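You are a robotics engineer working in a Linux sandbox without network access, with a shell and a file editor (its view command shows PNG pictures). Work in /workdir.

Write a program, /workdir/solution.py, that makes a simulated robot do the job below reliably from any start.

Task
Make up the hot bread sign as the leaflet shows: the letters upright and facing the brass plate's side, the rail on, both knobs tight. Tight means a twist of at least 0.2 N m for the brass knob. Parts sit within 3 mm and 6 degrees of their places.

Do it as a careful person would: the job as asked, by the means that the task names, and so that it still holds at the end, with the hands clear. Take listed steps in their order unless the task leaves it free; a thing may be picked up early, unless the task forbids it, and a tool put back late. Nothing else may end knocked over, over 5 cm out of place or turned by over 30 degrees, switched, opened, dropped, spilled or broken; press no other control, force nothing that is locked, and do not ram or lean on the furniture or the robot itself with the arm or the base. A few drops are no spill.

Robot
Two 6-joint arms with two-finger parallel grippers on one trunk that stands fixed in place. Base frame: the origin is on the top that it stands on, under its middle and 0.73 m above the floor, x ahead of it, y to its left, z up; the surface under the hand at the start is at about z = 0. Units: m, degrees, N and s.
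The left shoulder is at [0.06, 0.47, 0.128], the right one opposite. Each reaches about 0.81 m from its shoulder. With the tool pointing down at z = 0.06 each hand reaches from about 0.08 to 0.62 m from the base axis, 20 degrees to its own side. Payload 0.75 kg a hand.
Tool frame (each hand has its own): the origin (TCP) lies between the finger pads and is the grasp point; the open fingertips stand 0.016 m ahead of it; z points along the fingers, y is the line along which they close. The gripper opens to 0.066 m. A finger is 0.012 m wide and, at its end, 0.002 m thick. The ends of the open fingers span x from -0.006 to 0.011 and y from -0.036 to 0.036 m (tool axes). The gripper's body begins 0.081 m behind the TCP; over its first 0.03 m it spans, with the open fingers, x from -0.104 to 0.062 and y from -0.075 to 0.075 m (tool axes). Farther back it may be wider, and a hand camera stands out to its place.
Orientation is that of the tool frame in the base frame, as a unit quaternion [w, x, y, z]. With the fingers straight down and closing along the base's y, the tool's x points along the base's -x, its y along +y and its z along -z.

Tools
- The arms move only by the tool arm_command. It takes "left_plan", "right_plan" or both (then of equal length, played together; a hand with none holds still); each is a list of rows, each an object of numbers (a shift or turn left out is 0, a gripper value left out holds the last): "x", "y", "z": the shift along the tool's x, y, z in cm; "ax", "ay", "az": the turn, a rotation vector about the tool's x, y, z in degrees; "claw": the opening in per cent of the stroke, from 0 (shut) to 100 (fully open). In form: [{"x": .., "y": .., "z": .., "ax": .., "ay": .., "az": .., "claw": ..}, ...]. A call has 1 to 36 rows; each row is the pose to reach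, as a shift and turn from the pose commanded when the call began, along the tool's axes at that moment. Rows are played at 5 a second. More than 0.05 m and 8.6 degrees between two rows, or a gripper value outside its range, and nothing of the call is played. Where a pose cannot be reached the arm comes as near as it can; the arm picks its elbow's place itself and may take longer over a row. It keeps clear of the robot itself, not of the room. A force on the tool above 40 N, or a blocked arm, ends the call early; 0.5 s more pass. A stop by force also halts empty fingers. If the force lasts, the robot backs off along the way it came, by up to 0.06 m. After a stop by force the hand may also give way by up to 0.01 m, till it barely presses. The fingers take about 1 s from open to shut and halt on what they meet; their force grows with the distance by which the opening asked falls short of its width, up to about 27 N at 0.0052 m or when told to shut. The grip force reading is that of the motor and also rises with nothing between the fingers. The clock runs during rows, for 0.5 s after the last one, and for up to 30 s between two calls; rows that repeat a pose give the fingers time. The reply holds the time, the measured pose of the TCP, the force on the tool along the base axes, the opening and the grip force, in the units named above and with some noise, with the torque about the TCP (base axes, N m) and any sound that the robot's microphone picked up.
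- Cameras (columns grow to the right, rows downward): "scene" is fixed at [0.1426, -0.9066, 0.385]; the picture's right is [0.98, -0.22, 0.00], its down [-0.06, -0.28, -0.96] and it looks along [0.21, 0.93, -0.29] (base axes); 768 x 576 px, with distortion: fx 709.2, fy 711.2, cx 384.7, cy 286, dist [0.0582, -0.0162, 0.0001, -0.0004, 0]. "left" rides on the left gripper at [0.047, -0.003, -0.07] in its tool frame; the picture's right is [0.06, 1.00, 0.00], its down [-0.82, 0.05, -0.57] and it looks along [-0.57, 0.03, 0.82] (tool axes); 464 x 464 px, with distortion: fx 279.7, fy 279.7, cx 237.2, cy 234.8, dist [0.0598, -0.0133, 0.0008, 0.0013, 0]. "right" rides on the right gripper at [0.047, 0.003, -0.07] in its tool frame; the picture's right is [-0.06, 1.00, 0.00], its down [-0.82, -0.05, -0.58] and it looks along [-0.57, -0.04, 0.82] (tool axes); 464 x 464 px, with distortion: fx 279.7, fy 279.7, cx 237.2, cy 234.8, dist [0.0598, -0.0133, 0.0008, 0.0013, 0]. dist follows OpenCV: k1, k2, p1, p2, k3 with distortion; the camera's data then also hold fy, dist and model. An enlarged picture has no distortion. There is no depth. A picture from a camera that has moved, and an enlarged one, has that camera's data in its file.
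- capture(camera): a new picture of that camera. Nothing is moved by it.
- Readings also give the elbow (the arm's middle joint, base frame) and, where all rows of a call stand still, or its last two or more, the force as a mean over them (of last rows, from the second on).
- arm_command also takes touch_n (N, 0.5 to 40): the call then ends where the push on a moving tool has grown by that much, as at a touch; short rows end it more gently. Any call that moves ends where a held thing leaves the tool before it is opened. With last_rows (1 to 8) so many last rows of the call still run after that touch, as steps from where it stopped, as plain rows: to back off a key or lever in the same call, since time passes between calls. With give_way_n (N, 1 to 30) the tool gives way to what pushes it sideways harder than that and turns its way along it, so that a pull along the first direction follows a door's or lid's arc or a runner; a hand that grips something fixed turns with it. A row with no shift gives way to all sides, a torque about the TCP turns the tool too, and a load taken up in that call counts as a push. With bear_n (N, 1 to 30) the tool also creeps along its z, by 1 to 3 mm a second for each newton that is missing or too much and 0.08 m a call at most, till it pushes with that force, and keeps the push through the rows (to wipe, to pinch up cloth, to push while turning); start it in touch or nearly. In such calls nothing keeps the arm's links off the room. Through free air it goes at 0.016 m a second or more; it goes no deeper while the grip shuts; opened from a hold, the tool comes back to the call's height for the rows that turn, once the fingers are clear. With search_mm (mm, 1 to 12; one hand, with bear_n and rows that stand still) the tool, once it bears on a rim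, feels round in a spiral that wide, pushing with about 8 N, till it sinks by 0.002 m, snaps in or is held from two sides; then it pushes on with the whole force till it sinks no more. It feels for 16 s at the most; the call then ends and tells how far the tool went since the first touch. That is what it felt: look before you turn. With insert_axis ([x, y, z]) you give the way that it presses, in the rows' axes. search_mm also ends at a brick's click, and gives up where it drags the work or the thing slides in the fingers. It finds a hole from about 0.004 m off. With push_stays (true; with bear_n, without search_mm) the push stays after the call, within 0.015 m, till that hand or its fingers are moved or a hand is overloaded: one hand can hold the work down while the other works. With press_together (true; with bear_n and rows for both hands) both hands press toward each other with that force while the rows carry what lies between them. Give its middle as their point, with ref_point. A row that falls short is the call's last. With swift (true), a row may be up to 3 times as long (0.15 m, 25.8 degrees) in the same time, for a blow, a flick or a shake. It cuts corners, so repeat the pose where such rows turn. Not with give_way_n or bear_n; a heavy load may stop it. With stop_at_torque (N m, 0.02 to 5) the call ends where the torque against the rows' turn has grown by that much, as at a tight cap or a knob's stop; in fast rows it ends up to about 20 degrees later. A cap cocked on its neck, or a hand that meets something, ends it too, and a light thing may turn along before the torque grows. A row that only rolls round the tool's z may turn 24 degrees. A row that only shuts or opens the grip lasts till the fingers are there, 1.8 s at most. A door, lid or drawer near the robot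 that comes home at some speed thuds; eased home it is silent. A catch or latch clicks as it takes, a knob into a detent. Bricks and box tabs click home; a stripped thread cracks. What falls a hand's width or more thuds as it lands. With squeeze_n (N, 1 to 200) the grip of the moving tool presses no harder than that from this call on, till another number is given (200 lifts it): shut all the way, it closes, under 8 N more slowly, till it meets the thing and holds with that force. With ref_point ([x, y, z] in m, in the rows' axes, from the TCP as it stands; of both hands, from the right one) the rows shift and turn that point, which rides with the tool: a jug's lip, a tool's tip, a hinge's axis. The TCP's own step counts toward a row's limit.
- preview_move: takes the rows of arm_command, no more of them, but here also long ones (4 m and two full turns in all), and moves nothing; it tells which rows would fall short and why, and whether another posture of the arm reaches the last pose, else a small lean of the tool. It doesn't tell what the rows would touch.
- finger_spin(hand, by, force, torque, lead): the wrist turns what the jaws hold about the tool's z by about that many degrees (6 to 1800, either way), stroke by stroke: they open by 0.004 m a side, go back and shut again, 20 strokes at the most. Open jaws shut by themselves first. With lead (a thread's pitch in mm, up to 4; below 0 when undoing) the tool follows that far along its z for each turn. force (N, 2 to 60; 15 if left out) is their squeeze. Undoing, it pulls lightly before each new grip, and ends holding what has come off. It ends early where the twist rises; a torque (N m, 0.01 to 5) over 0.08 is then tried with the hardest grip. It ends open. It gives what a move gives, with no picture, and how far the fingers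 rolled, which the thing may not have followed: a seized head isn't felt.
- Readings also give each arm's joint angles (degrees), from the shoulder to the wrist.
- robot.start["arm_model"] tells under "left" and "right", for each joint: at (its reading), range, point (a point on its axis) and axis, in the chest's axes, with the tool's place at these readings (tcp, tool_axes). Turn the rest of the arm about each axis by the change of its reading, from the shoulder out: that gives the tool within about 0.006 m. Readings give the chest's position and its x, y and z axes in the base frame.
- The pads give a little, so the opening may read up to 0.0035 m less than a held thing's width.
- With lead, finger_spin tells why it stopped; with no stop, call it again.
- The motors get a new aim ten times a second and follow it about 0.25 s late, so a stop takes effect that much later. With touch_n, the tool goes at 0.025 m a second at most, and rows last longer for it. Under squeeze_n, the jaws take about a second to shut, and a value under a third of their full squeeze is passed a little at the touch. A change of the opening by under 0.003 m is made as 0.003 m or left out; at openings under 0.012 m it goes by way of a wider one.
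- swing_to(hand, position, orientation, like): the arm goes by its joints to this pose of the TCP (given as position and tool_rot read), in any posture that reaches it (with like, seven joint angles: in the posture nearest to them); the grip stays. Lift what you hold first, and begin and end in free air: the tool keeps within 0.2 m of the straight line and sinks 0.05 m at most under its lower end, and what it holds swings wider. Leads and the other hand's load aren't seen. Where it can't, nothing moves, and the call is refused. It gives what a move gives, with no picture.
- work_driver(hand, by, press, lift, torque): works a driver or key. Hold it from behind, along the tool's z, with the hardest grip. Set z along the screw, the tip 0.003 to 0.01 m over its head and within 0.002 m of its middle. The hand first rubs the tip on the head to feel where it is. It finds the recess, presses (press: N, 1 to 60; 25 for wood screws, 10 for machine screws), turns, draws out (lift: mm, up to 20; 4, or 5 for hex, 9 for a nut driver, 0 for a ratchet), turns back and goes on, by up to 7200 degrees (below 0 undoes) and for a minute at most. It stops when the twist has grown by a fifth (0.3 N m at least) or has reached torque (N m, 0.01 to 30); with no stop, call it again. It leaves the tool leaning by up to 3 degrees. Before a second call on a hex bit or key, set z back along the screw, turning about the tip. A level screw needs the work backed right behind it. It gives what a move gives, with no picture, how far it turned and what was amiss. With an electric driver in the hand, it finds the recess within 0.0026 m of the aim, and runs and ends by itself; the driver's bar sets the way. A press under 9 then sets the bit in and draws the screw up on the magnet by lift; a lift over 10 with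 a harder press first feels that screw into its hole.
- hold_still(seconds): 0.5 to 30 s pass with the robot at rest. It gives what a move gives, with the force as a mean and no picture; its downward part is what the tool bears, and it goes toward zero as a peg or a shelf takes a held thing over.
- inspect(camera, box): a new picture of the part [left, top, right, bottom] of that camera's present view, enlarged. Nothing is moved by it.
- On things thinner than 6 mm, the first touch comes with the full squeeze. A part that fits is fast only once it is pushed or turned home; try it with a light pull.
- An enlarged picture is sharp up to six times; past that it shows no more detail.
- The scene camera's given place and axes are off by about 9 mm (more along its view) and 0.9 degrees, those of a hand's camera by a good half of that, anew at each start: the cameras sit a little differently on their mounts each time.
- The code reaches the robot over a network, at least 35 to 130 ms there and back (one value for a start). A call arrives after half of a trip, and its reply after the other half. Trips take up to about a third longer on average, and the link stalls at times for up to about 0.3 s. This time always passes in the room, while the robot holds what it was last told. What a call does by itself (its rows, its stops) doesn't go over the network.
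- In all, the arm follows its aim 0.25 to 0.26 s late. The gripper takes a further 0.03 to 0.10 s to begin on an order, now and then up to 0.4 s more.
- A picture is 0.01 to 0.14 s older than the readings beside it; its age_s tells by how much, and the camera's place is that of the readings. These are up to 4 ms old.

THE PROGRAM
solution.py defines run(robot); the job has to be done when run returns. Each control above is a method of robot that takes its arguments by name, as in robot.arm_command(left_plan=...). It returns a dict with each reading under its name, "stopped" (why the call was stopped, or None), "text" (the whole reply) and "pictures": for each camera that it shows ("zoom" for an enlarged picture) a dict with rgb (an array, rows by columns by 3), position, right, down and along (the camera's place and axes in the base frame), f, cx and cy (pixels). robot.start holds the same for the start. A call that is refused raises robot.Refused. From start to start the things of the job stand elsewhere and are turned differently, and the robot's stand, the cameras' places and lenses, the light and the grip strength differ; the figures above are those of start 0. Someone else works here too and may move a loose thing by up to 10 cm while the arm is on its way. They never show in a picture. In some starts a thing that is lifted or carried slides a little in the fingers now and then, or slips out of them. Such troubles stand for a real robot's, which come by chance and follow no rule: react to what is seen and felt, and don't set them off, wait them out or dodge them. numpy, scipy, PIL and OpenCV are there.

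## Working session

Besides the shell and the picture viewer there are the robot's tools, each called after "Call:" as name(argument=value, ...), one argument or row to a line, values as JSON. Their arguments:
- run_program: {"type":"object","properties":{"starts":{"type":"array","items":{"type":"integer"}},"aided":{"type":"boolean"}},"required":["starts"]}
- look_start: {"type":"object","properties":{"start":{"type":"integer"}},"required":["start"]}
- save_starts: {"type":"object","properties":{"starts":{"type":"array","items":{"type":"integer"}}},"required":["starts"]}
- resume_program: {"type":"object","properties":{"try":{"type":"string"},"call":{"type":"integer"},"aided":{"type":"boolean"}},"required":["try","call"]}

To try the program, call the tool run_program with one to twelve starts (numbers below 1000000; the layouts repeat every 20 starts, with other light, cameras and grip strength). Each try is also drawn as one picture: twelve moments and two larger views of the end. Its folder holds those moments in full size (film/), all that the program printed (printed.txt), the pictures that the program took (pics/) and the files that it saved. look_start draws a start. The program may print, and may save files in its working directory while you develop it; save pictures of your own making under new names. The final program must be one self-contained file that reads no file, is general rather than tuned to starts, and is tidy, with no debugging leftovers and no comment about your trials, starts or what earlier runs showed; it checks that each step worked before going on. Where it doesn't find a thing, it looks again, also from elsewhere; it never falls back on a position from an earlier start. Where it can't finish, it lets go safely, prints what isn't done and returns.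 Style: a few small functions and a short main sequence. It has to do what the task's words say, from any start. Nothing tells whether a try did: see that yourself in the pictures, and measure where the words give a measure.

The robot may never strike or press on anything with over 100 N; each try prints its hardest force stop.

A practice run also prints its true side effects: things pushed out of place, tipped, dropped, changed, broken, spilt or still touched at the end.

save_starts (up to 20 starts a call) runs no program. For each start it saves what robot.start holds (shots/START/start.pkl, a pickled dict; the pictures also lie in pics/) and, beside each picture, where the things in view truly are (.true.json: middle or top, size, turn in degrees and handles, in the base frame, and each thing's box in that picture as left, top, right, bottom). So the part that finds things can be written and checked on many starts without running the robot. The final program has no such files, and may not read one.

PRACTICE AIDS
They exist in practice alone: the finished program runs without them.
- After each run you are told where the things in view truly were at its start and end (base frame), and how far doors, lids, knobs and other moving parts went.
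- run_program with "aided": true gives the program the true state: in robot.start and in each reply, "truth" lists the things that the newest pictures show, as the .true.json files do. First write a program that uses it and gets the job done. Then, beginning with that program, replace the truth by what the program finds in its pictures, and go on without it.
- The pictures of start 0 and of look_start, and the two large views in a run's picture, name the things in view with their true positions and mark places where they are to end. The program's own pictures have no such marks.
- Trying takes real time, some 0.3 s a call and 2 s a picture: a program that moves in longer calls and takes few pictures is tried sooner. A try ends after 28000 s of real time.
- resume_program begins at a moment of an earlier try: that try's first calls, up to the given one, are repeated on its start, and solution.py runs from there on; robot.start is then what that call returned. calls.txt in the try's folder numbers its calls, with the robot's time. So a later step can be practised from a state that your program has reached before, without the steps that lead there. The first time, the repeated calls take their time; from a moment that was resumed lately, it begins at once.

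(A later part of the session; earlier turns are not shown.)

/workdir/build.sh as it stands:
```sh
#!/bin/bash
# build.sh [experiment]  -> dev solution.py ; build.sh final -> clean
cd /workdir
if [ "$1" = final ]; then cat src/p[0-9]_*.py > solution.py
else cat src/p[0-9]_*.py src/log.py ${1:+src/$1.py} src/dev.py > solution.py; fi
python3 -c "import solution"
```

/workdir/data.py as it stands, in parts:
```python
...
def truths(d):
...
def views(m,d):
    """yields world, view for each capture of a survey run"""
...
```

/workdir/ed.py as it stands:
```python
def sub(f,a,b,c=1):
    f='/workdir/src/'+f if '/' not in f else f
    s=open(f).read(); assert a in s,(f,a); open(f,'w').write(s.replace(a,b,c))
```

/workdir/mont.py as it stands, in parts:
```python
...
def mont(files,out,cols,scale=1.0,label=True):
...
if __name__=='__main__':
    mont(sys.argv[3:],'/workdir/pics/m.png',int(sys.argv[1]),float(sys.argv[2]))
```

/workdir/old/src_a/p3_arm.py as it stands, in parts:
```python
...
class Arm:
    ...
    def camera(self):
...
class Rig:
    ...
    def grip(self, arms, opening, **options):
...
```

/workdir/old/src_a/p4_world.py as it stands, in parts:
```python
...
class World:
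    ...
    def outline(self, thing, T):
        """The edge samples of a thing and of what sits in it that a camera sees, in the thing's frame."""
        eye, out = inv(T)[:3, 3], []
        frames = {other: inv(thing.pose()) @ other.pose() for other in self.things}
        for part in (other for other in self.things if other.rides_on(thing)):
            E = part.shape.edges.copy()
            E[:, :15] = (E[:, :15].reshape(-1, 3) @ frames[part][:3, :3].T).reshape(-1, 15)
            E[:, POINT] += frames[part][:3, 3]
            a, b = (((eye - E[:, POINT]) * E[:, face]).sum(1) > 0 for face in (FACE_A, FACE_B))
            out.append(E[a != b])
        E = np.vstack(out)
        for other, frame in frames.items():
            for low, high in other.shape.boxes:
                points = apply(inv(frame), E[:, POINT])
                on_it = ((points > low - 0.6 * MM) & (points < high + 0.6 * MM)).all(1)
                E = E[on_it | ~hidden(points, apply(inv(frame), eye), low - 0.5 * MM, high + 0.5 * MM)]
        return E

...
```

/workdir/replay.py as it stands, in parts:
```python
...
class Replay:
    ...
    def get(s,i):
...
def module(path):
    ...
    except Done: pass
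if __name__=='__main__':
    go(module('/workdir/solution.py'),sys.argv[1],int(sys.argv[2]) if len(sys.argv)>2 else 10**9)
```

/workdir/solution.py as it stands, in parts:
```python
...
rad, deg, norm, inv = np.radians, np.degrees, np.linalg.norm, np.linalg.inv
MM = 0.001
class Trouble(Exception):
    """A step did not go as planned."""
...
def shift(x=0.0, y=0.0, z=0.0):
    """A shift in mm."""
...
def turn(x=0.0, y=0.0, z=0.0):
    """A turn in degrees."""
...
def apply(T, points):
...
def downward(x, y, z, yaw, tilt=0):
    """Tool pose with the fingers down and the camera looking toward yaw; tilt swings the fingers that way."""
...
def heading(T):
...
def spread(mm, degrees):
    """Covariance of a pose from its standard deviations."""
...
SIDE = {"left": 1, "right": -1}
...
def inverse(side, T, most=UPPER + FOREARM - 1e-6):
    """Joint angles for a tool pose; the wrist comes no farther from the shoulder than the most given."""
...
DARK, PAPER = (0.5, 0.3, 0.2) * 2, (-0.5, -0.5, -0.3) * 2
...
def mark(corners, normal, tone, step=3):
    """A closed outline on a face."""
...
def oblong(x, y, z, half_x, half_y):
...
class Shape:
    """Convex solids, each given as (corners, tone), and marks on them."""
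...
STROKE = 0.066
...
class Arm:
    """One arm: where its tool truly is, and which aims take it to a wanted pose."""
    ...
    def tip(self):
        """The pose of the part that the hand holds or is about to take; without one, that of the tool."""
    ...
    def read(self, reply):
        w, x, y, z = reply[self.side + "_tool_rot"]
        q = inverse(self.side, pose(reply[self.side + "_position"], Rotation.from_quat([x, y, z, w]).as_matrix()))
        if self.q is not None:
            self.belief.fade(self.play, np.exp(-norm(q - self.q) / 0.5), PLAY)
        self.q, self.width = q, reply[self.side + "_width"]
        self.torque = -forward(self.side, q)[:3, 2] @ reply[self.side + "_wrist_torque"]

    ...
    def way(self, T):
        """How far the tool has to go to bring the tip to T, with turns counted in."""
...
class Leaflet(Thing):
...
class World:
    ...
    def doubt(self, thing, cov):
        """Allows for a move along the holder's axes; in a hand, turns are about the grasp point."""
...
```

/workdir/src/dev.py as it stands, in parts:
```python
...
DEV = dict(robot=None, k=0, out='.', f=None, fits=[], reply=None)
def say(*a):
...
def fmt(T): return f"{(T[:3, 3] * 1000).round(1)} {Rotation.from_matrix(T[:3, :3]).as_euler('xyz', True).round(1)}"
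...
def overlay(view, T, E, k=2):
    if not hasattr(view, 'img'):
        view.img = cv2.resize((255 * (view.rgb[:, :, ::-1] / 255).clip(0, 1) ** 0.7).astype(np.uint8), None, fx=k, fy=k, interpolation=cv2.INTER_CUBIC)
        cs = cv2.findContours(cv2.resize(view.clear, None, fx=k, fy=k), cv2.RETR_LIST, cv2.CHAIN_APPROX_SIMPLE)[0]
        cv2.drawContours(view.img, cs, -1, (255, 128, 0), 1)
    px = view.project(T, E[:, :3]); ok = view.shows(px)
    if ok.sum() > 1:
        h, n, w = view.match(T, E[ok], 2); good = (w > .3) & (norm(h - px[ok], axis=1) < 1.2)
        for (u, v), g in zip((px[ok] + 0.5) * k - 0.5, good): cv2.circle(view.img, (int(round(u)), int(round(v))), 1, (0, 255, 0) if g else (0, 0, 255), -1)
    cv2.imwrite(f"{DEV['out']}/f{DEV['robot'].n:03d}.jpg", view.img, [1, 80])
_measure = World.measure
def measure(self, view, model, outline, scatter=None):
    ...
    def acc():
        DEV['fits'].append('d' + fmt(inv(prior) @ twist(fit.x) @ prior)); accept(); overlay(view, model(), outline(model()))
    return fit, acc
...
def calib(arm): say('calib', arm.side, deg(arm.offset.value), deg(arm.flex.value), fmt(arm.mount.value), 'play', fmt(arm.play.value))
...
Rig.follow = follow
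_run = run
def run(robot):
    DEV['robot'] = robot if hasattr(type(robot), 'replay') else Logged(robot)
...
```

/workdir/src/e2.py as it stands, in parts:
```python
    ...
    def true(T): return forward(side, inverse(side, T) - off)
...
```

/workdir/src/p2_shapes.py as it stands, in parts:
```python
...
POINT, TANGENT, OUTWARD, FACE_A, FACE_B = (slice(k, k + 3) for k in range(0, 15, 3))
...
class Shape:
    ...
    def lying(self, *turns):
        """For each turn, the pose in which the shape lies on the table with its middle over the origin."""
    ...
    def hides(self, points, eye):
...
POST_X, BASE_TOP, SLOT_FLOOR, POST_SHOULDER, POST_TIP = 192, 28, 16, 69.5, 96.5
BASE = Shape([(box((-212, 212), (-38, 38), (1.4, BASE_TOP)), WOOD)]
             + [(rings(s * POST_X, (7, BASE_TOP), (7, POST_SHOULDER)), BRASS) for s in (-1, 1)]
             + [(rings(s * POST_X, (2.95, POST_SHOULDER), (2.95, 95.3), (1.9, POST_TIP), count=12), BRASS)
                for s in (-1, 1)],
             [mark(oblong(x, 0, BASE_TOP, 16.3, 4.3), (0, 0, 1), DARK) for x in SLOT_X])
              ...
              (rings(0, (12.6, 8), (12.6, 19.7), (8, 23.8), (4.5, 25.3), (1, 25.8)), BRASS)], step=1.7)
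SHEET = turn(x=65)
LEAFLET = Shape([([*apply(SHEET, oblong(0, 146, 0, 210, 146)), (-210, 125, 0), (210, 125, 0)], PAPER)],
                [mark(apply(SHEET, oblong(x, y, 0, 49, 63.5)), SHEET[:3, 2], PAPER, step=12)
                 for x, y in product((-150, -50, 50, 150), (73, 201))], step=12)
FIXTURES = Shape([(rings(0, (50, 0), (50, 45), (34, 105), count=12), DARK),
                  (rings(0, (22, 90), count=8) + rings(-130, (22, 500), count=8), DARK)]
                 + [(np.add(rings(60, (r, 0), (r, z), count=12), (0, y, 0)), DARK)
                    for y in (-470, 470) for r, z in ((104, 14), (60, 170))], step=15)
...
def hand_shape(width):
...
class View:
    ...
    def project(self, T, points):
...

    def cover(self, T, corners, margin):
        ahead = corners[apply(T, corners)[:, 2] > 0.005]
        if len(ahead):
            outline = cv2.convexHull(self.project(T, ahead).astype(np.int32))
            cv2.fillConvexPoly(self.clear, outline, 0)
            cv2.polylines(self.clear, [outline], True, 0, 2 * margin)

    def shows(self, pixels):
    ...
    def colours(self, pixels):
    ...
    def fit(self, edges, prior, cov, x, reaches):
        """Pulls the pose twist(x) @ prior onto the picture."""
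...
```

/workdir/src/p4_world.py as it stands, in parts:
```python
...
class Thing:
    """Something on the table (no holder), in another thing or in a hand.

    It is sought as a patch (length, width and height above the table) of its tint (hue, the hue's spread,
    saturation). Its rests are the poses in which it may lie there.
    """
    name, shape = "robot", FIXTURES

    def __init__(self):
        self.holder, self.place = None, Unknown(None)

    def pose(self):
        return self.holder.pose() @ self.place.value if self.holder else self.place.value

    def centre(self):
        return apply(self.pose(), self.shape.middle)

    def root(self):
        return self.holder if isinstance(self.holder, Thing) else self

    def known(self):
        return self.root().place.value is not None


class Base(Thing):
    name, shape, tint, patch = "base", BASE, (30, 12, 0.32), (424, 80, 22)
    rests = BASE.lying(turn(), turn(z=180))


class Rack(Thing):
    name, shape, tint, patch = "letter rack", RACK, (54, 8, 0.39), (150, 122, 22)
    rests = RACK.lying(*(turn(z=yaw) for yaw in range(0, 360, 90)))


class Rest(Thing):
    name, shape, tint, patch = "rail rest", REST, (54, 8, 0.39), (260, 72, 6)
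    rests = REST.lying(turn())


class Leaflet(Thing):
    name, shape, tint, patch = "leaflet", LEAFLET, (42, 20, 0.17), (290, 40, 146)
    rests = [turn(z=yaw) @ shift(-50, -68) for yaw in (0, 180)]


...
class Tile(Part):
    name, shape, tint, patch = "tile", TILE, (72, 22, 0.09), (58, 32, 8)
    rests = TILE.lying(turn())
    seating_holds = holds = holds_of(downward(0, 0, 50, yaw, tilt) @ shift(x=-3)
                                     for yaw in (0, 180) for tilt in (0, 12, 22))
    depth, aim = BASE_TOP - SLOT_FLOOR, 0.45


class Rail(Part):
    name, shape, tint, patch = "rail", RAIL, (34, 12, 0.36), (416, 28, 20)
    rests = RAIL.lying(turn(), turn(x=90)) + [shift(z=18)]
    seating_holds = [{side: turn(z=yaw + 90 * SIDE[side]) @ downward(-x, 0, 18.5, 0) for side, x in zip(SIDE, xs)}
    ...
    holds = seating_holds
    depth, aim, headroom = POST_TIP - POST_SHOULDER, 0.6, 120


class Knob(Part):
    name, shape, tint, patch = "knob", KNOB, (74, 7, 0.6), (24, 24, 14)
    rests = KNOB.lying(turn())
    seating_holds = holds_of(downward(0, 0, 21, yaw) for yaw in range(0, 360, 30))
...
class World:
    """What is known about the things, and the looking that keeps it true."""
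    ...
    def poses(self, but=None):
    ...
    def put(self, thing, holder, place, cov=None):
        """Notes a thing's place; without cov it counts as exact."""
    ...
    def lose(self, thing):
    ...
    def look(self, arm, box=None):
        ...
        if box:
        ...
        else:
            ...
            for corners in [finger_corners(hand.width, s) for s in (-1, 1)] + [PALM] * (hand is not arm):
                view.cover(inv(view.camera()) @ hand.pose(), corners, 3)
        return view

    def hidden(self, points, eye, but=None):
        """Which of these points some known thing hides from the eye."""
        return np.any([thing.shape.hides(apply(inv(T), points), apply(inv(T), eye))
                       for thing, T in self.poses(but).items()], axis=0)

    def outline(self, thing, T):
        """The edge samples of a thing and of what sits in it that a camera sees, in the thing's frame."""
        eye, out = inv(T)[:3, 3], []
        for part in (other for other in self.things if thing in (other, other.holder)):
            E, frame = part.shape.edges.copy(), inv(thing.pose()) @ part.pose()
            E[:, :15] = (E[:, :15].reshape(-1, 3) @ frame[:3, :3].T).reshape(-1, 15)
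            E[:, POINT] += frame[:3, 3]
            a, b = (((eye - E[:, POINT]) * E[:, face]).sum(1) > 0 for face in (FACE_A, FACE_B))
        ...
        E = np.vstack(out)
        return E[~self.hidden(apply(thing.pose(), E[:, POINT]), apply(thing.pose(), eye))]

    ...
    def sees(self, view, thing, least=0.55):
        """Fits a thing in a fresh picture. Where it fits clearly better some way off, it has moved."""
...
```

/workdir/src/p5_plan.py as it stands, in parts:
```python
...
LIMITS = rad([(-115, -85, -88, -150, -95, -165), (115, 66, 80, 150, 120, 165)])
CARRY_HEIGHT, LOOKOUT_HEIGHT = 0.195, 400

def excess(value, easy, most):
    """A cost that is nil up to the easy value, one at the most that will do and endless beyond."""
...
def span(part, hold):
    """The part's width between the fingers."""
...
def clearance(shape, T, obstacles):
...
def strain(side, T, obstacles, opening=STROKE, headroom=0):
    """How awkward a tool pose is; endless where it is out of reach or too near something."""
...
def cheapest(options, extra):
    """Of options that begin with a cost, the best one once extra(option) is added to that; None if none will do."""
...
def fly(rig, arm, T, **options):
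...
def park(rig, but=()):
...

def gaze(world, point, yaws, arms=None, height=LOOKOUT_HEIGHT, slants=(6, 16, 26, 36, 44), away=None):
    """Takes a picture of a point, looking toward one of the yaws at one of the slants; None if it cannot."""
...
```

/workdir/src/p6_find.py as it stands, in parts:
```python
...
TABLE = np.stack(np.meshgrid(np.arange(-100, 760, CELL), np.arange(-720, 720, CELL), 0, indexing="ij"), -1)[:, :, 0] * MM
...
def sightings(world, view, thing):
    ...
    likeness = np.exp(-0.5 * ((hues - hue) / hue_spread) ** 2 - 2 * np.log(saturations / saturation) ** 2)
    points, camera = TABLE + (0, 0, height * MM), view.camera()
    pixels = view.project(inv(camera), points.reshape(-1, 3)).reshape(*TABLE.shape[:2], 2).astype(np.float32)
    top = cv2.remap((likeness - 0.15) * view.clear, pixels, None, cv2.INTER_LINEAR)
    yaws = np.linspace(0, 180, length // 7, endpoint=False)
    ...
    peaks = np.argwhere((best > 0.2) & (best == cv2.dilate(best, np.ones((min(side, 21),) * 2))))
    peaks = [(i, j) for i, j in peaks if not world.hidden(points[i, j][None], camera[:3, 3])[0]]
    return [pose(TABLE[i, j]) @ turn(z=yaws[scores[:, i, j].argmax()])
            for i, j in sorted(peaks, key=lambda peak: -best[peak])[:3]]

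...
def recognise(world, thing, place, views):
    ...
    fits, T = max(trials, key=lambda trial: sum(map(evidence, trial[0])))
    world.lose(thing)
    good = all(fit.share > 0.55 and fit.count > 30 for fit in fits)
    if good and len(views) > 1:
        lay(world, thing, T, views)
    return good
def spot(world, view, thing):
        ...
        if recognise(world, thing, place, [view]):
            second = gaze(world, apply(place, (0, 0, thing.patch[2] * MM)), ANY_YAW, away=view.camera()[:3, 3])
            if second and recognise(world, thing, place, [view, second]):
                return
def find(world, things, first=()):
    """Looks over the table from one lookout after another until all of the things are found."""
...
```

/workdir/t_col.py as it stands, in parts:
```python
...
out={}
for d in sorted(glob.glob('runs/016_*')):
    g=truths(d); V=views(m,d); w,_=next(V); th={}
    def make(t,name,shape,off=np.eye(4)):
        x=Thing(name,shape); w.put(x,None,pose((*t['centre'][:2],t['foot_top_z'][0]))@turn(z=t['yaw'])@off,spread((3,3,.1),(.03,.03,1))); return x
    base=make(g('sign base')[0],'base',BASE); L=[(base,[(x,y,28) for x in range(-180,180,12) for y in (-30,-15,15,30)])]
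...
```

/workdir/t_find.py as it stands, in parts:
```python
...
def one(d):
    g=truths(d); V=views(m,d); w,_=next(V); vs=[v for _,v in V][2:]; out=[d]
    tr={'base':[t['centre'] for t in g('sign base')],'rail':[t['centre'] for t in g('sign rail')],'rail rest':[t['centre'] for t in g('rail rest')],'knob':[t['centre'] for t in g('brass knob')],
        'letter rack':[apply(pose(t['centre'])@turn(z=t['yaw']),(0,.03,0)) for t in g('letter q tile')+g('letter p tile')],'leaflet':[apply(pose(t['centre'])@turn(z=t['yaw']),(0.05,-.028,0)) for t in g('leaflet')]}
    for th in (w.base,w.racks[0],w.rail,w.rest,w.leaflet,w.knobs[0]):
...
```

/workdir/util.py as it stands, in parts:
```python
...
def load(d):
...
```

```bash
cd /workdir && python3 - <<'E'
from ed import sub
sub('p2_shapes.py','''    def cover(self, T, corners, margin):
        ahead''','''    def blank(self, image, T, corners):
        """Zeroes the pixels that a convex body covers, with a margin."""
        ahead''')
sub('p2_shapes.py','''            cv2.fillConvexPoly(self.clear, outline, 0)
            cv2.polylines(self.clear, [outline], True, 0, 2 * margin)''','''            cv2.fillConvexPoly(image, outline, 0)
            cv2.polylines(image, [outline], True, 0, 6)''')
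sub('p4_world.py','view.cover(inv(view.camera()) @ hand.pose(), corners, 3)','view.blank(view.clear, inv(view.camera()) @ hand.pose(), corners)')
sub('p4_world.py','''    def hidden(self, points, eye, but=None):
        """Which of these points some known thing hides from the eye."""
        return np.any([thing.shape.hides(apply(inv(T), points), apply(inv(T), eye))
                       for thing, T in self.poses(but).items()], axis=0)

''','')
sub('p4_world.py','''        for part in (other for other in self.things if thing in (other, other.holder)):
            E, frame = part.shape.edges.copy(), inv(thing.pose()) @ part.pose()
            E[:, :15] = (E[:, :15].reshape(-1, 3) @ frame[:3, :3].T).reshape(-1, 15)
            E[:, POINT] += frame[:3, 3]''','''        frames = {other: inv(thing.pose()) @ P for other, P in self.poses().items()}
        for part in (other for other in frames if thing in (other, other.holder)):
            E = part.shape.edges.copy()
            E[:, :15] = (E[:, :15].reshape(-1, 3) @ frames[part][:3, :3].T).reshape(-1, 15)
            E[:, POINT] += frames[part][:3, 3]''')
sub('p4_world.py','''        return E[~self.hidden(apply(thing.pose(), E[:, POINT]), apply(thing.pose(), eye))]''','''        for other, frame in frames.items():
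            E = E[~other.shape.hides(apply(inv(frame), E[:, POINT]), apply(inv(frame), eye))]
        return E''')
f='p6_find.py'
sub(f,'''    points, camera = TABLE + (0, 0, height * MM), view.camera()
    pixels = view.project(inv(camera), points.reshape(-1, 3)).reshape(*TABLE.shape[:2], 2).astype(np.float32)
    top = cv2.remap((likeness - 0.15) * view.clear, pixels, None, cv2.INTER_LINEAR)''','''    into_camera = inv(view.camera())
    for other, T in world.poses().items():
        if isinstance(other, (type(thing), Leaflet)):
            view.blank(likeness, into_camera @ T, other.shape.points)
    pixels = view.project(into_camera @ shift(z=height), TABLE.reshape(-1, 3)).reshape(*TABLE.shape[:2], 2)
    top = cv2.remap((likeness - 0.15) * view.clear, pixels.astype(np.float32), None, cv2.INTER_LINEAR)''')
sub(f,'''    peaks = [(i, j) for i, j in peaks if not world.hidden(points[i, j][None], camera[:3, 3])[0]]
''','')
sub(f,'key=lambda peak: -best[peak])','key=lambda peak: -best[tuple(peak)])')
sub(f,'''    world.lose(thing)
    good = all(fit.share > 0.55 and fit.count > 30 for fit in fits)
''','''    world.lose(thing)
    whole = views[0].shows(views[0].project(inv(views[0].camera()) @ T, thing.shape.points)).mean() > 0.7
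    good = whole and all(fit.share > least and fit.count > 30 for fit, least in zip(fits, (0.65, 0.55)))
''')
E
./build.sh e0; cat > t_leaf.py <<'E'
from data import *
from mont import mont
m=module('solution.py'); globals().update({k:v for k,v in vars(m).items() if k[0]!='_' and k not in('run','load')})
ov=m.overlay; m.overlay=lambda *a,**k:None
ims=[]
for d,idx in (('runs/016_start50',(2,)),('runs/016_start52',(10,))):
    g=truths(d); V=views(m,d); w,_=next(V); vs=[v for _,v in V][2:]
    def make(t,x,off=np.eye(4)):
        w.put(x,None,pose((*t['centre'][:2],t['foot_top_z'][0]))@turn(z=t['yaw'])@off,spread((.5,.5,.1),(.03,.03,.4))); return x
    L=[make(g('sign base')[0],w.base),make(g('rail rest')[0],w.rest)]+[make(g(n)[0],r,shift(0,30,-6)) for n,r in zip(('letter q tile','letter p tile'),w.racks)]
    for v in vs:
        for x in L: w.sees(v,x)
    make(g('leaflet')[0],w.leaflet,shift(y=-96)); T=w.leaflet.pose()@SHEET
    print([(round(f.share,2),f.count) for f in (w.fit(v,w.leaflet)[0] for v in vs)])
    for i in idx:
        v=vs[i]; Z,X=np.mgrid[310:-20:-.5,-230:230:.5]; P=np.c_[X.ravel(),Z.ravel(),0*X.ravel()]*MM
        im=v.colours(v.project(inv(v.camera())@T,P).reshape(*X.shape,2))[...,::-1]
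        from scipy.signal import find_peaks
        a=-np.log(im[540:590].mean((0,2))); print('x',X[0][find_peaks(a,prominence=.03)[0]])
        a=-np.log(np.median(im[:,480:840].mean(2),1)); print('z',Z[:,0][find_peaks(a,prominence=.03)[0]], 'top',Z[:60,0][np.diff(a[:61]).argmin()])
        C=inv(v.camera())@w.leaflet.pose(); ov(v,C,w.outline(w.leaflet,C)); ims.append(v.img[:720,100:])
mont(ims,'pics/m.png',2)
E
python3 t_leaf.py
```

```text
[(np.float64(0.23), 164), (np.float64(0.41), 127), (np.float64(0.43), 349), (np.float64(0.43), 266), (0.0, 0), (np.float64(0.64), 97), (np.float64(0.22), 398), (np.float64(0.21), 358), (0.0, 0), (0.0, 0), (np.float64(0.36), 220), (np.float64(0.37), 394), (0.0, 0), (np.float64(0.32), 254), (np.float64(0.25), 430), (np.float64(0.37), 305)]
x [-213.5 -202.  -100.5  -61.     0.5  102.5]
z [271.5 259.  209.5 167.5 159.5 143.5 133.   68.5  63.    7.5  -3.5] top 302.0
[(np.float64(0.23), 89), (np.float64(0.55), 77), (np.float64(0.43), 329), (np.float64(0.38), 367), (0.0, 0), (np.float64(0.6), 159), (np.float64(0.28), 430), (np.float64(0.26), 407), (np.float64(0.21), 39), (np.float64(0.27), 44), (np.float64(0.35), 322), (np.float64(0.34), 421), (0.0, 0), (np.float64(0.3), 214), (np.float64(0.24), 430), (np.float64(0.24), 403)]
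x [-213.5 -197.5 -179.   -99.     2.   102.   201.5  212.5]
z [274.  260.5 222.  216.5 167.5 163.  148.   76.5  68.   14.    4. ] top 304.0
```

View /workdir/pics/m.png

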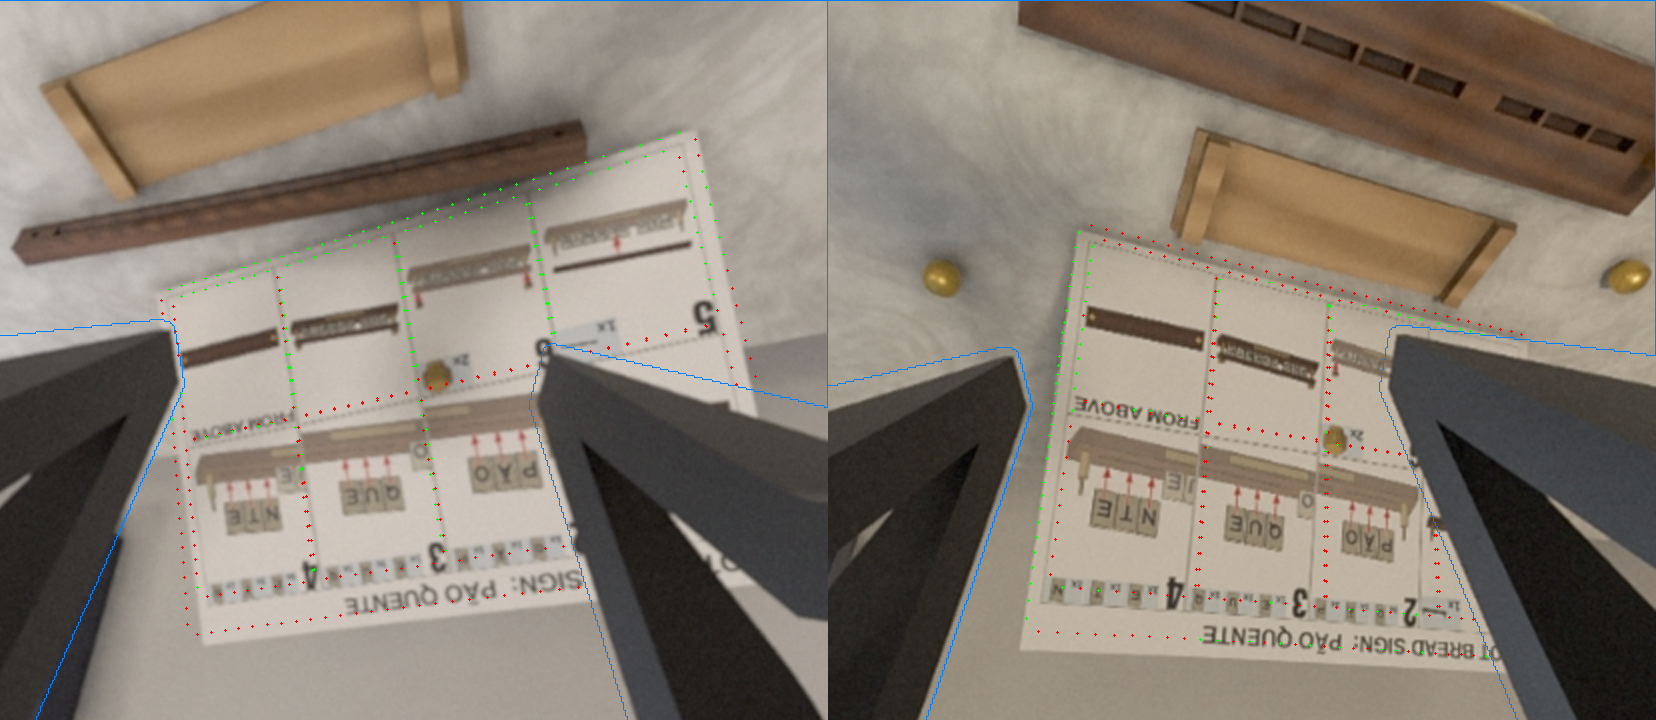

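```bash
cd /workdir && cat > t_leaf.py <<'E'
from data import *
m=module('solution.py'); globals().update({k:v for k,v in vars(m).items() if k[0]!='_' and k not in('run','load')})
ov=m.overlay; m.overlay=lambda *a,**k:None
S=[]
for d in ('runs/016_start50','runs/016_start51','runs/016_start52'):
    g=truths(d); V=views(m,d); w,_=next(V); vs=[v for _,v in V][2:]
    def make(t,x,off=np.eye(4)):
        w.put(x,None,pose((*t['centre'][:2],t['foot_top_z'][0]))@turn(z=t['yaw'])@off,spread((.5,.5,.1),(.03,.03,.4))); return x
    L=[make(g('sign base')[0],w.base)]+[make(g(n)[0],r,shift(0,30,-6)) for n,r in zip(('letter q tile','letter p tile'),w.racks)]
    for v in vs:
        for x in L: w.sees(v,x)
    make(g('leaflet')[0],w.leaflet,shift(y=-96)); w.doubt(w.leaflet,spread((3,3,1),(0,0,.5))); S+=[(w,vs[i]) for i in (2,3,6,11)]
def score(p):
    SH=turn(x=p['a']); e=p['e']
    Leaflet.shape=Shape([([*apply(SH, oblong(0, p['L']/2, 0, 210, p['L']/2)), (-200, 125, 0), (200, 125, 0)], PAPER)],
        [mark(apply(SH, oblong(x*p['w'], (y0+y1)/2, 0, p['w']/2-e, (y1-y0)/2-e)), SH[:3, 2], PAPER, step=12) for x in (-1.5,-.5,.5,1.5) for y0,y1 in ((p['y0'],p['y1']),(p['y1'],p['y2']))], step=12)
    return np.array([w.fit(v,w.leaflet)[0].share for w,v in S])
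p=dict(a=62,L=297,y0=9,y1=139,y2=268,w=100,e=2); b=score(p).mean()
for it in range(2):
  for k,st in dict(a=.7,L=1.5,y0=1.5,y1=1.5,y2=1.5,w=.5,e=.5).items():
    for sg in (1,-1):
        while True:
            q={**p,k:p[k]+sg*st}; s=score(q).mean()
            if s<=b: break
            p,b=q,s
  print(p,b,score(p))
E
OMP_NUM_THREADS=1 python3 t_leaf.py
```

```text
{'a': 60.599999999999994, 'L': 301.5, 'y0': 7.5, 'y1': 140.5, 'y2': 271.0, 'w': 101.0, 'e': 2} 0.7446513986023126 [0.74 0.65 0.53 0.79 0.87 0.85 0.69 0.79 0.84 0.81 0.56 0.82]
{'a': 60.599999999999994, 'L': 301.5, 'y0': 7.5, 'y1': 140.5, 'y2': 271.0, 'w': 101.0, 'e': 2} 0.7446513986023126 [0.74 0.65 0.53 0.79 0.87 0.85 0.69 0.79 0.84 0.81 0.56 0.82]
```

```bash
cd /workdir && python3 - <<'E'
from ed import sub
sub('p2_shapes.py','''SHEET = turn(x=65)
LEAFLET = Shape([([*apply(SHEET, oblong(0, 146, 0, 210, 146)), (-210, 125, 0), (210, 125, 0)], PAPER)],
                [mark(apply(SHEET, oblong(x, y, 0, 49, 63.5)), SHEET[:3, 2], PAPER, step=12)
                 for x, y in product((-150, -50, 50, 150), (73, 201))], step=12)''','''SHEET = turn(x=60.5)
LEAFLET = Shape([([*apply(SHEET, oblong(0, 151, 0, 210, 151)), (-200, 150, 0), (200, 150, 0)], PAPER)],
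                [mark(apply(SHEET, oblong(101 * k - 151.5, y, 0, 48.5, 64)), SHEET[:3, 2], PAPER, step=12)
                 for k, y in product(range(4), (74, 206))], step=12)''')
f='p4_world.py'
sub(f,'''    saturation). Its rests are the poses in which it may lie there.
    """
    name, shape = "robot", FIXTURES
''','''    saturation). Its rests are the poses in which it may lie there, give or take its slack. Its flips look the
    same but for a mark on one face; marked() rates a picture of that face, above 1 where the mark is there.
    """
    name, shape, slack, flips = "robot", FIXTURES, spread((30, 30, 0.2), (0.05, 0.05, 10)), ()
''')
sub(f,'''    rests = BASE.lying(turn(), turn(z=180))
''','''    rests = flips = [turn(), turn(z=180)]
    face, face_size = shift(0, -38, 14.5), (170, 26)

    def marked(self, rgb):
        red, green, blue = np.log(rgb + 6).T
        yellow = 2 * green - red - blue
        return (np.median(yellow[70:-70, 14:-14]) - np.median(yellow[np.r_[:20, -20:0], 14:-14])) / 0.15
''')
sub(f,'''(290, 40, 146)
    rests = [turn(z=yaw) @ shift(-50, -68) for yaw in (0, 180)]''','''(290, 40, 141)
    rests, slack = [turn(z=yaw) @ shift(-50, -80) for yaw in (0, 180)], spread((30, 30, 2), (1, 1, 10))''')
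sub(f,'''    depth, aim = BASE_TOP - SLOT_FLOOR, 0.45
''','''    depth, aim = BASE_TOP - SLOT_FLOOR, 0.45
    face, face_size = shift(0, -4, 34), (32, 48)
''')
sub(f,'''POST_TIP - POST_SHOULDER, 0.6, 120
''','''POST_TIP - POST_SHOULDER, 0.6, 120
    flips, face, face_size = [turn(), shift(z=16) @ turn(x=180)], turn(x=90), (100, 30)

    def marked(self, rgb):
        return 0
''')
f='p5_plan.py'
s=open('src/'+f).read(); s=s[:s.index('def gaze')]+'''def gaze(world, point, yaws, arms=None, height=400, slants=(6, 16, 26, 36, 44), off_axis=16, cost=lambda eye: 0):
    """Takes a picture of a point, looking toward one of the yaws at one of the slants; None if no hand can."""
    obstacles, options = {thing: T for thing, T in world.poses().items() if not isinstance(thing.holder, Arm)}, []
    for arm, yaw, slant in product(arms or world.rig.arms, yaws, slants):
        eye = pose((*point[:2], height * MM)) @ turn(z=yaw) @ shift(x=(point[2] / MM - height) * np.tan(rad(slant)))
        T = eye @ downward(0, 0, 0, 0, slant - off_axis) @ shift(-47, 0, 70)
        options.append((cost(eye[:3, 3]) + arm.way(T @ arm.grip.value), arm, T))
    best = cheapest(options, lambda option: strain(option[1].side, option[2], obstacles))
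    if best is None:
        return None
    _, arm, T = best
    park(world.rig, but=[arm])
    fly(world.rig, arm, T @ arm.grip.value, opening=None if arm.load else STROKE)
    return world.look(arm)
'''
open('src/'+f,'w').write(s.replace('CARRY_HEIGHT, LOOKOUT_HEIGHT = 0.195, 400','CARRY_HEIGHT = 0.195'))
f='p6_find.py'
sub(f,'''ANY_YAW, away=view.camera()[:3, 3])''','''ANY_YAW,
                          cost=lambda eye: excess(norm(eye - view.camera()[:3, 3]), 0.18, 0.12))''')
open('src/'+f,'a').write('''

def calibrate(world, arm):
    """Looks at the base from three sides, which shows up the errors of the arm's readings."""
    s = SIDE[arm.side]
    for offset, yaw, height in ((0.05, 0, 340), (0.1, -90, 280), (0.12, -165, 280)):
        view = gaze(world, world.base.centre() + (0, s * offset, 0), [s * yaw + d for d in (-15, 0, 15)], [arm], height)
        if view:
            world.sees(view, world.base)


def close_up(world, thing, face, width):
    """An enlarged picture of a face, which looks toward its -y; None if it cannot be seen."""
    normal, middle = -face[:3, 1], apply(face, (0, -0.002, 0))

    def cost(eye):
        hidden = any(other.shape.hides(apply(inv(T), [middle]), apply(inv(T), eye)) for other, T in world.poses().items())
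        return np.inf if hidden else 2 * excess(normal @ (eye - middle) / norm(eye - middle), 0.75, 0.35)

    yaws = [heading(face) + side + d for side in (90, 270) for d in (-40, -20, 0, 20, 40)]
    view = gaze(world, middle, yaws, height=280, slants=(30, 38, 46), off_axis=33, cost=cost)
    if view is None or not world.sees(view, thing):
        return None
    into_camera = inv(view.camera())
    half = 0.6 * width * MM * view.focal[0] / apply(into_camera, middle)[2]
    centre = view.project(into_camera, [middle])[0].clip(half, min(view.clear.shape) - half)
    return world.look(view.arm, [int(value) for value in (*centre - half, *centre + half)])


def squared_up(view, face, size):
    """A face as if seen from the front, at two pixels a mm."""
    z, x = np.mgrid[size[1]:-size[1]:-1, -size[0]:size[0]] * 0.5 * MM
    pixels = view.project(inv(view.camera()) @ face, np.c_[x.ravel(), np.zeros(x.size), z.ravel()])
    return view.colours(pixels.reshape(*x.shape, 2))


def orient(world, thing):
    """Settles which way round a thing lies. Where no face in sight has the mark, a hidden one has."""
    ratings = []
    for flip in thing.flips:
        view = close_up(world, thing, thing.pose() @ flip @ thing.face, thing.face_size[0])
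        ratings.append(thing.marked(squared_up(view, thing.pose() @ flip @ thing.face, thing.face_size)) if view else 1)
    if max(ratings) < 1:
        raise Trouble(f"cannot tell which way round the {thing.name} lies")
    world.put(thing, None, thing.pose() @ thing.flips[np.argmax(ratings)], spread((1, 1, 0.2), (0.05, 0.05, 0.3)))


def read_letters(world):
    for rack in world.racks:
        view = close_up(world, rack, rack.pose() @ shift(0, 0, 52), 150)
        for tile in world.tiles:
            if tile.holder is rack and view:
                squared_up(view, tile.pose() @ tile.face, tile.face_size)
''')
s=open('src/dev.py').read()
s=s.replace("_run = run\n",'''_squared = squared_up
def squared_up(view, face, size):
    im = _squared(view, face, size); DEV['k'] += 1
    cv2.imwrite(f"{DEV['out']}/p{DEV['robot'].n:03d}_{DEV['k']:02d}_{size[0]}.png", im[..., ::-1]); return im
_recognise = recognise
def recognise(world, thing, place, views):
    DEV['fits'] = []; DEV['quiet'] = True; r = _recognise(world, thing, place, views); DEV['quiet'] = False
    if r and len(views) > 1:
        for v in views: T = inv(v.camera()) @ thing.pose(); overlay(v, T, world.outline(thing, T))
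    say('recognise', thing.name, len(views), r, *DEV['fits'][:len(views) * len(thing.rests)][:16], fmt(thing.pose() if thing.known() else place)); return r
_look = World.look
def look(self, *a):
    v = _look(self, *a); v.n = DEV['robot'].n; return v
World.look = look
_run = run
''').replace("        DEV['fits'].append('d'","        if DEV.get('quiet'): return accept()\n        DEV['fits'].append('d'").replace("f{DEV['robot'].n:03d}.jpg","f{getattr(view, 'n', DEV['robot'].n):03d}.jpg")
open('src/dev.py','w').write(s)
E
cat > src/e12.py <<'E'
def run(robot):
    w = World(robot)
    find(w, [w.base])
    for arm in w.rig.arms: calibrate(w, arm); calib(arm)
    find(w, [w.leaflet, w.rail, w.rest, *w.racks, *w.knobs])
    for t in w.things[1:9]: say('FOUND', t.name, fmt(t.pose()) if t.known() else None)
    for t in (w.base, w.rail): orient(w, t); say('ORIENT', t.name, fmt(t.pose()))
    read_letters(w)
E
./build.sh e12
cat > mock.py <<'E'
"""kinematic stand-in: perfect arms, blank pictures; vision is replaced by the truth"""
import sys,glob,json,os,pickle,time
from replay import *
def layout(n):
    seen={}
    L=[]
    for f in glob.glob(f'shots/{n}/pics/*.true.json'):
        j=json.load(open(f)); L+=j if isinstance(j,list) else j.get('things',[])
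    if not os.path.exists('/tmp/truth.pkl'):
        pickle.dump({d:[t for e in load(d) for t in e[3].get('truth',[])] for d in glob.glob('runs/016_*')},open('/tmp/truth.pkl','wb'))
    for d,ts in pickle.load(open('/tmp/truth.pkl','rb')).items():
        if int(d.split('start')[1])%20==n: L+=ts
    for t in L: seen[t['name'],round(t['centre'][0],2),round(t['centre'][1],2)]=t
    return lambda name: sorted([t for k,t in seen.items() if k[0]==name],key=lambda t:-t['centre'][1])
class Mock:
    replay=True
    class Refused(Exception): pass
    def __init__(s,m):
        s.m=m; s.T={k:m.downward(300,400*v,250,0) for k,v in m.SIDE.items()}; s.w=dict(left=.066,right=.066); s.n=0; s.t=0; s.start=s.reply(); s.hook=lambda side:None; s.shut=lambda side:0; s.rolled=0
    def reply(s):
        r=dict(stopped=None,t=s.t)
        for k,T in s.T.items():
            x,y,z,w=s.m.Rotation.from_matrix(T[:3,:3]).as_quat()
            r.update({k+'_position':T[:3,3].tolist(),k+'_tool_rot':[w,x,y,z],k+'_width':s.w[k],k+'_force':[0,0,0],k+'_wrist_torque':[0,0,.3*(getattr(s,'rolled',0)%60>50)]})
        return r
    def swing_to(s,**k): s.n+=1; return s.reply()
    def arm_command(s,**k):
        m=s.m; s.n+=1; T0=dict(s.T); n=max(len(k.get(a+'_plan',[])) for a in s.T); assert 0<n<=36; s.t+=.6+.2*n
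        for i in range(n):
            for a in s.T:
                if a+'_plan' in k:
                    r=k[a+'_plan'][i]; json.dumps(r); s.rolled+=list(r)==['az'] and r['az']>0
                    s.T[a]=T0[a]@m.pose([r.get(c,0)/100 for c in 'xyz'],m.rad([r.get('a'+c,0) for c in 'xyz']))
                    if 'claw' in r: s.w[a]=r['claw']*.00066 or s.shut(a)
                    s.hook(a)
        return s.reply()
    def capture(s,camera,name=None):
        s.n+=1; m=s.m; C=s.T[camera]@m.pose((.047,0,-.07),np.array([[0,1,0],[-.82,0,-.572],[-.572,0,.82]]).T)
        return dict(pictures={name or camera:dict(rgb=np.full((464,464,3),128,np.uint8),position=C[:3,3],right=C[:3,0],down=C[:3,1],along=C[:3,2],f=280,cx=232,cy=232)})
    def inspect(s,camera,box): json.dumps(box); return s.capture(camera,'zoom')
def truth(m,n):
    g=layout(n); P=lambda t,z=None:m.pose((*t['centre'][:2],t['foot_top_z'][0] if z is None else z))@m.turn(z=t['yaw'])
    t=g('sign rail')[0]
    T={'base':[P(g('sign base')[0])],'rail':[P(t,t['centre'][2])@m.turn(x=-t['tilt'])@m.shift(z=-8)],'rail rest':[P(t) for t in g('rail rest')],'leaflet':[P(t)@m.shift(y=-96) for t in g('leaflet')],
      'knob':[P(t) for t in g('brass knob')],'letter rack':[P(g(k)[0])@m.shift(0,30,-6) for k in('letter q tile','letter p tile')]}
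    if os.path.exists('found.pkl'):
        for k,v in pickle.load(open('found.pkl','rb')).get(n,{}).items():
            if len(v)>len(T[k]): T[k]=v
    return T
def simulate(n,change=None):
    m=module('solution.py'); R=Mock(m); T=truth(m,n); W=[]; out=f'/tmp/mock{n}'; shutil.rmtree(out,ignore_errors=True); os.makedirs(out); m.DEV.update(out=out)
    if change: change(m,T)
    m.Arm.lead=lambda s,q:np.zeros(6); init=m.World.__init__
    def winit(s,r): init(s,r); W.append(s)
    m.World.__init__=winit; m.World.sees=lambda *a,**k:True
    def spot(w,view,th):
        if T[th.name]: w.put(th,None,T[th.name].pop(0),m.spread(1,1))
    m.spot=spot; _orient=m.orient
    def orient(w,th):
        P=th.pose(); type(th).marked=lambda s,rgb:2; _orient(w,th); w.put(th,None,P,m.spread(1,1))
    m.orient=orient; _cu=m.close_up
    def cu(w,th,*a):
        v=_cu(w,th,*a); m.say('closeup',th.name,v and m.fmt(v.arm.pose())); return v
    m.close_up=cu; it=iter('EQATNFUPROEÃ'*9)
    def likeness(rgb):
        c=next(it); return np.array([c==l for l in m.WORD])*1.
    m.letter_likeness=likeness
    worst={}
    def hook(side):
        if not W: return
        w=W[0]; arm=w.rig.arms[side=='right']; q=m.inverse(side,R.T[side])
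        if (q<m.LIMITS[0]-.12).any() or (q>m.LIMITS[1]+.07).any(): worst['LIMIT']=(m.deg(q).round(),R.n)
        obs={t:P for t,P in w.poses().items() if not isinstance(t.holder,m.Arm)}
        o=m.Thing(); os_='left' if side=='right' else 'right'; o.name='other hand'; o.shape=m.hand_shape(round(R.w[os_],3)); obs[o]=R.T[os_]
        for t,P in obs.items():
            for nm,sh,Q in [('hand',m.hand_shape(round(R.w[side],3)),R.T[side])]+([('load',arm.load.shape,R.T[side]@arm.grip.value)] if arm.load else []):
                c=m.clearance(sh,Q,{t:P})*1000
                if c<(12 if t.name in('leaflet','robot') or t is o and nm=='hand' else -1.5) and c<worst.get(nm+'-'+t.name,(99,))[0] and not(nm=='load' and t.name in('base','letter rack')): worst[nm+'-'+t.name]=(round(c),R.n)
    R.hook=hook
    def shut(side):
        arm=W[0].rig.arms[side=='right']; p=min(W[0].poses(),key=lambda t:m.norm(t.pose()-arm.tip())); return m.span(p,{side:m.inv(arm.grip.value)})
    R.shut=shut; t=time.time(); m.run(R); return f"{n} calls {R.n} t {R.t:.0f} cpu {time.time()-t:.0f} {worst}"
if __name__=='__main__':
    import multiprocessing as mp
    cv2.setNumThreads(1)
    for r in mp.Pool(2).imap(simulate,[int(a) for a in sys.argv[1:]] or range(20)): print(r)
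E
export OMP_NUM_THREADS=1 OPENBLAS_NUM_THREADS=1; time python3 mock.py 10 11 14 9; grep -h closeup /tmp/mock1[01]/dev.txt
```

```text
10 calls 37 t 70 cpu 4 {}
11 calls 35 t 64 cpu 4 {}
14 calls 79 t 147 cpu 8 {}
9 calls 79 t 142 cpu 8 {}
24 closeup base [424.6 207.9 222.4] [180. 13. 35.]
27 closeup base [30.1 157.8 214.4] [-180. 5. 155.]
30 closeup rail [210.2 149.7 222.4] [-180. 13. 155.]
30 closeup rail None
33 closeup letter rack [125.6 465.8 214.4] [180. 5. 164.]
37 closeup letter rack [38.2 -242.4 207.6] [-180. -3. 167.]
22 closeup base [32.8 110.8 214.4] [-180. 5. -177.]
25 closeup base [409.2 183.5 214.4] [180. 5. 23.]
25 closeup rail None
28 closeup rail [421.2 170.8 207.6] [180. -3. 44.]
31 closeup letter rack [127.8 520.9 214.4] [180. 5. 171.]
35 closeup letter rack [90.3 -185.1 214.4] [180. 5. 170.][ WARN:0@2.344] global loadsave.cpp:1063 imwrite_ Unsupported depth image for selected encoder is fallbacked to CV_8U.
[ WARN:0@2.682] global loadsave.cpp:1063 imwrite_ Unsupported depth image for selected encoder is fallbacked to CV_8U.

real	0m12.963s
user	0m24.552s
sys	0m0.234s
```

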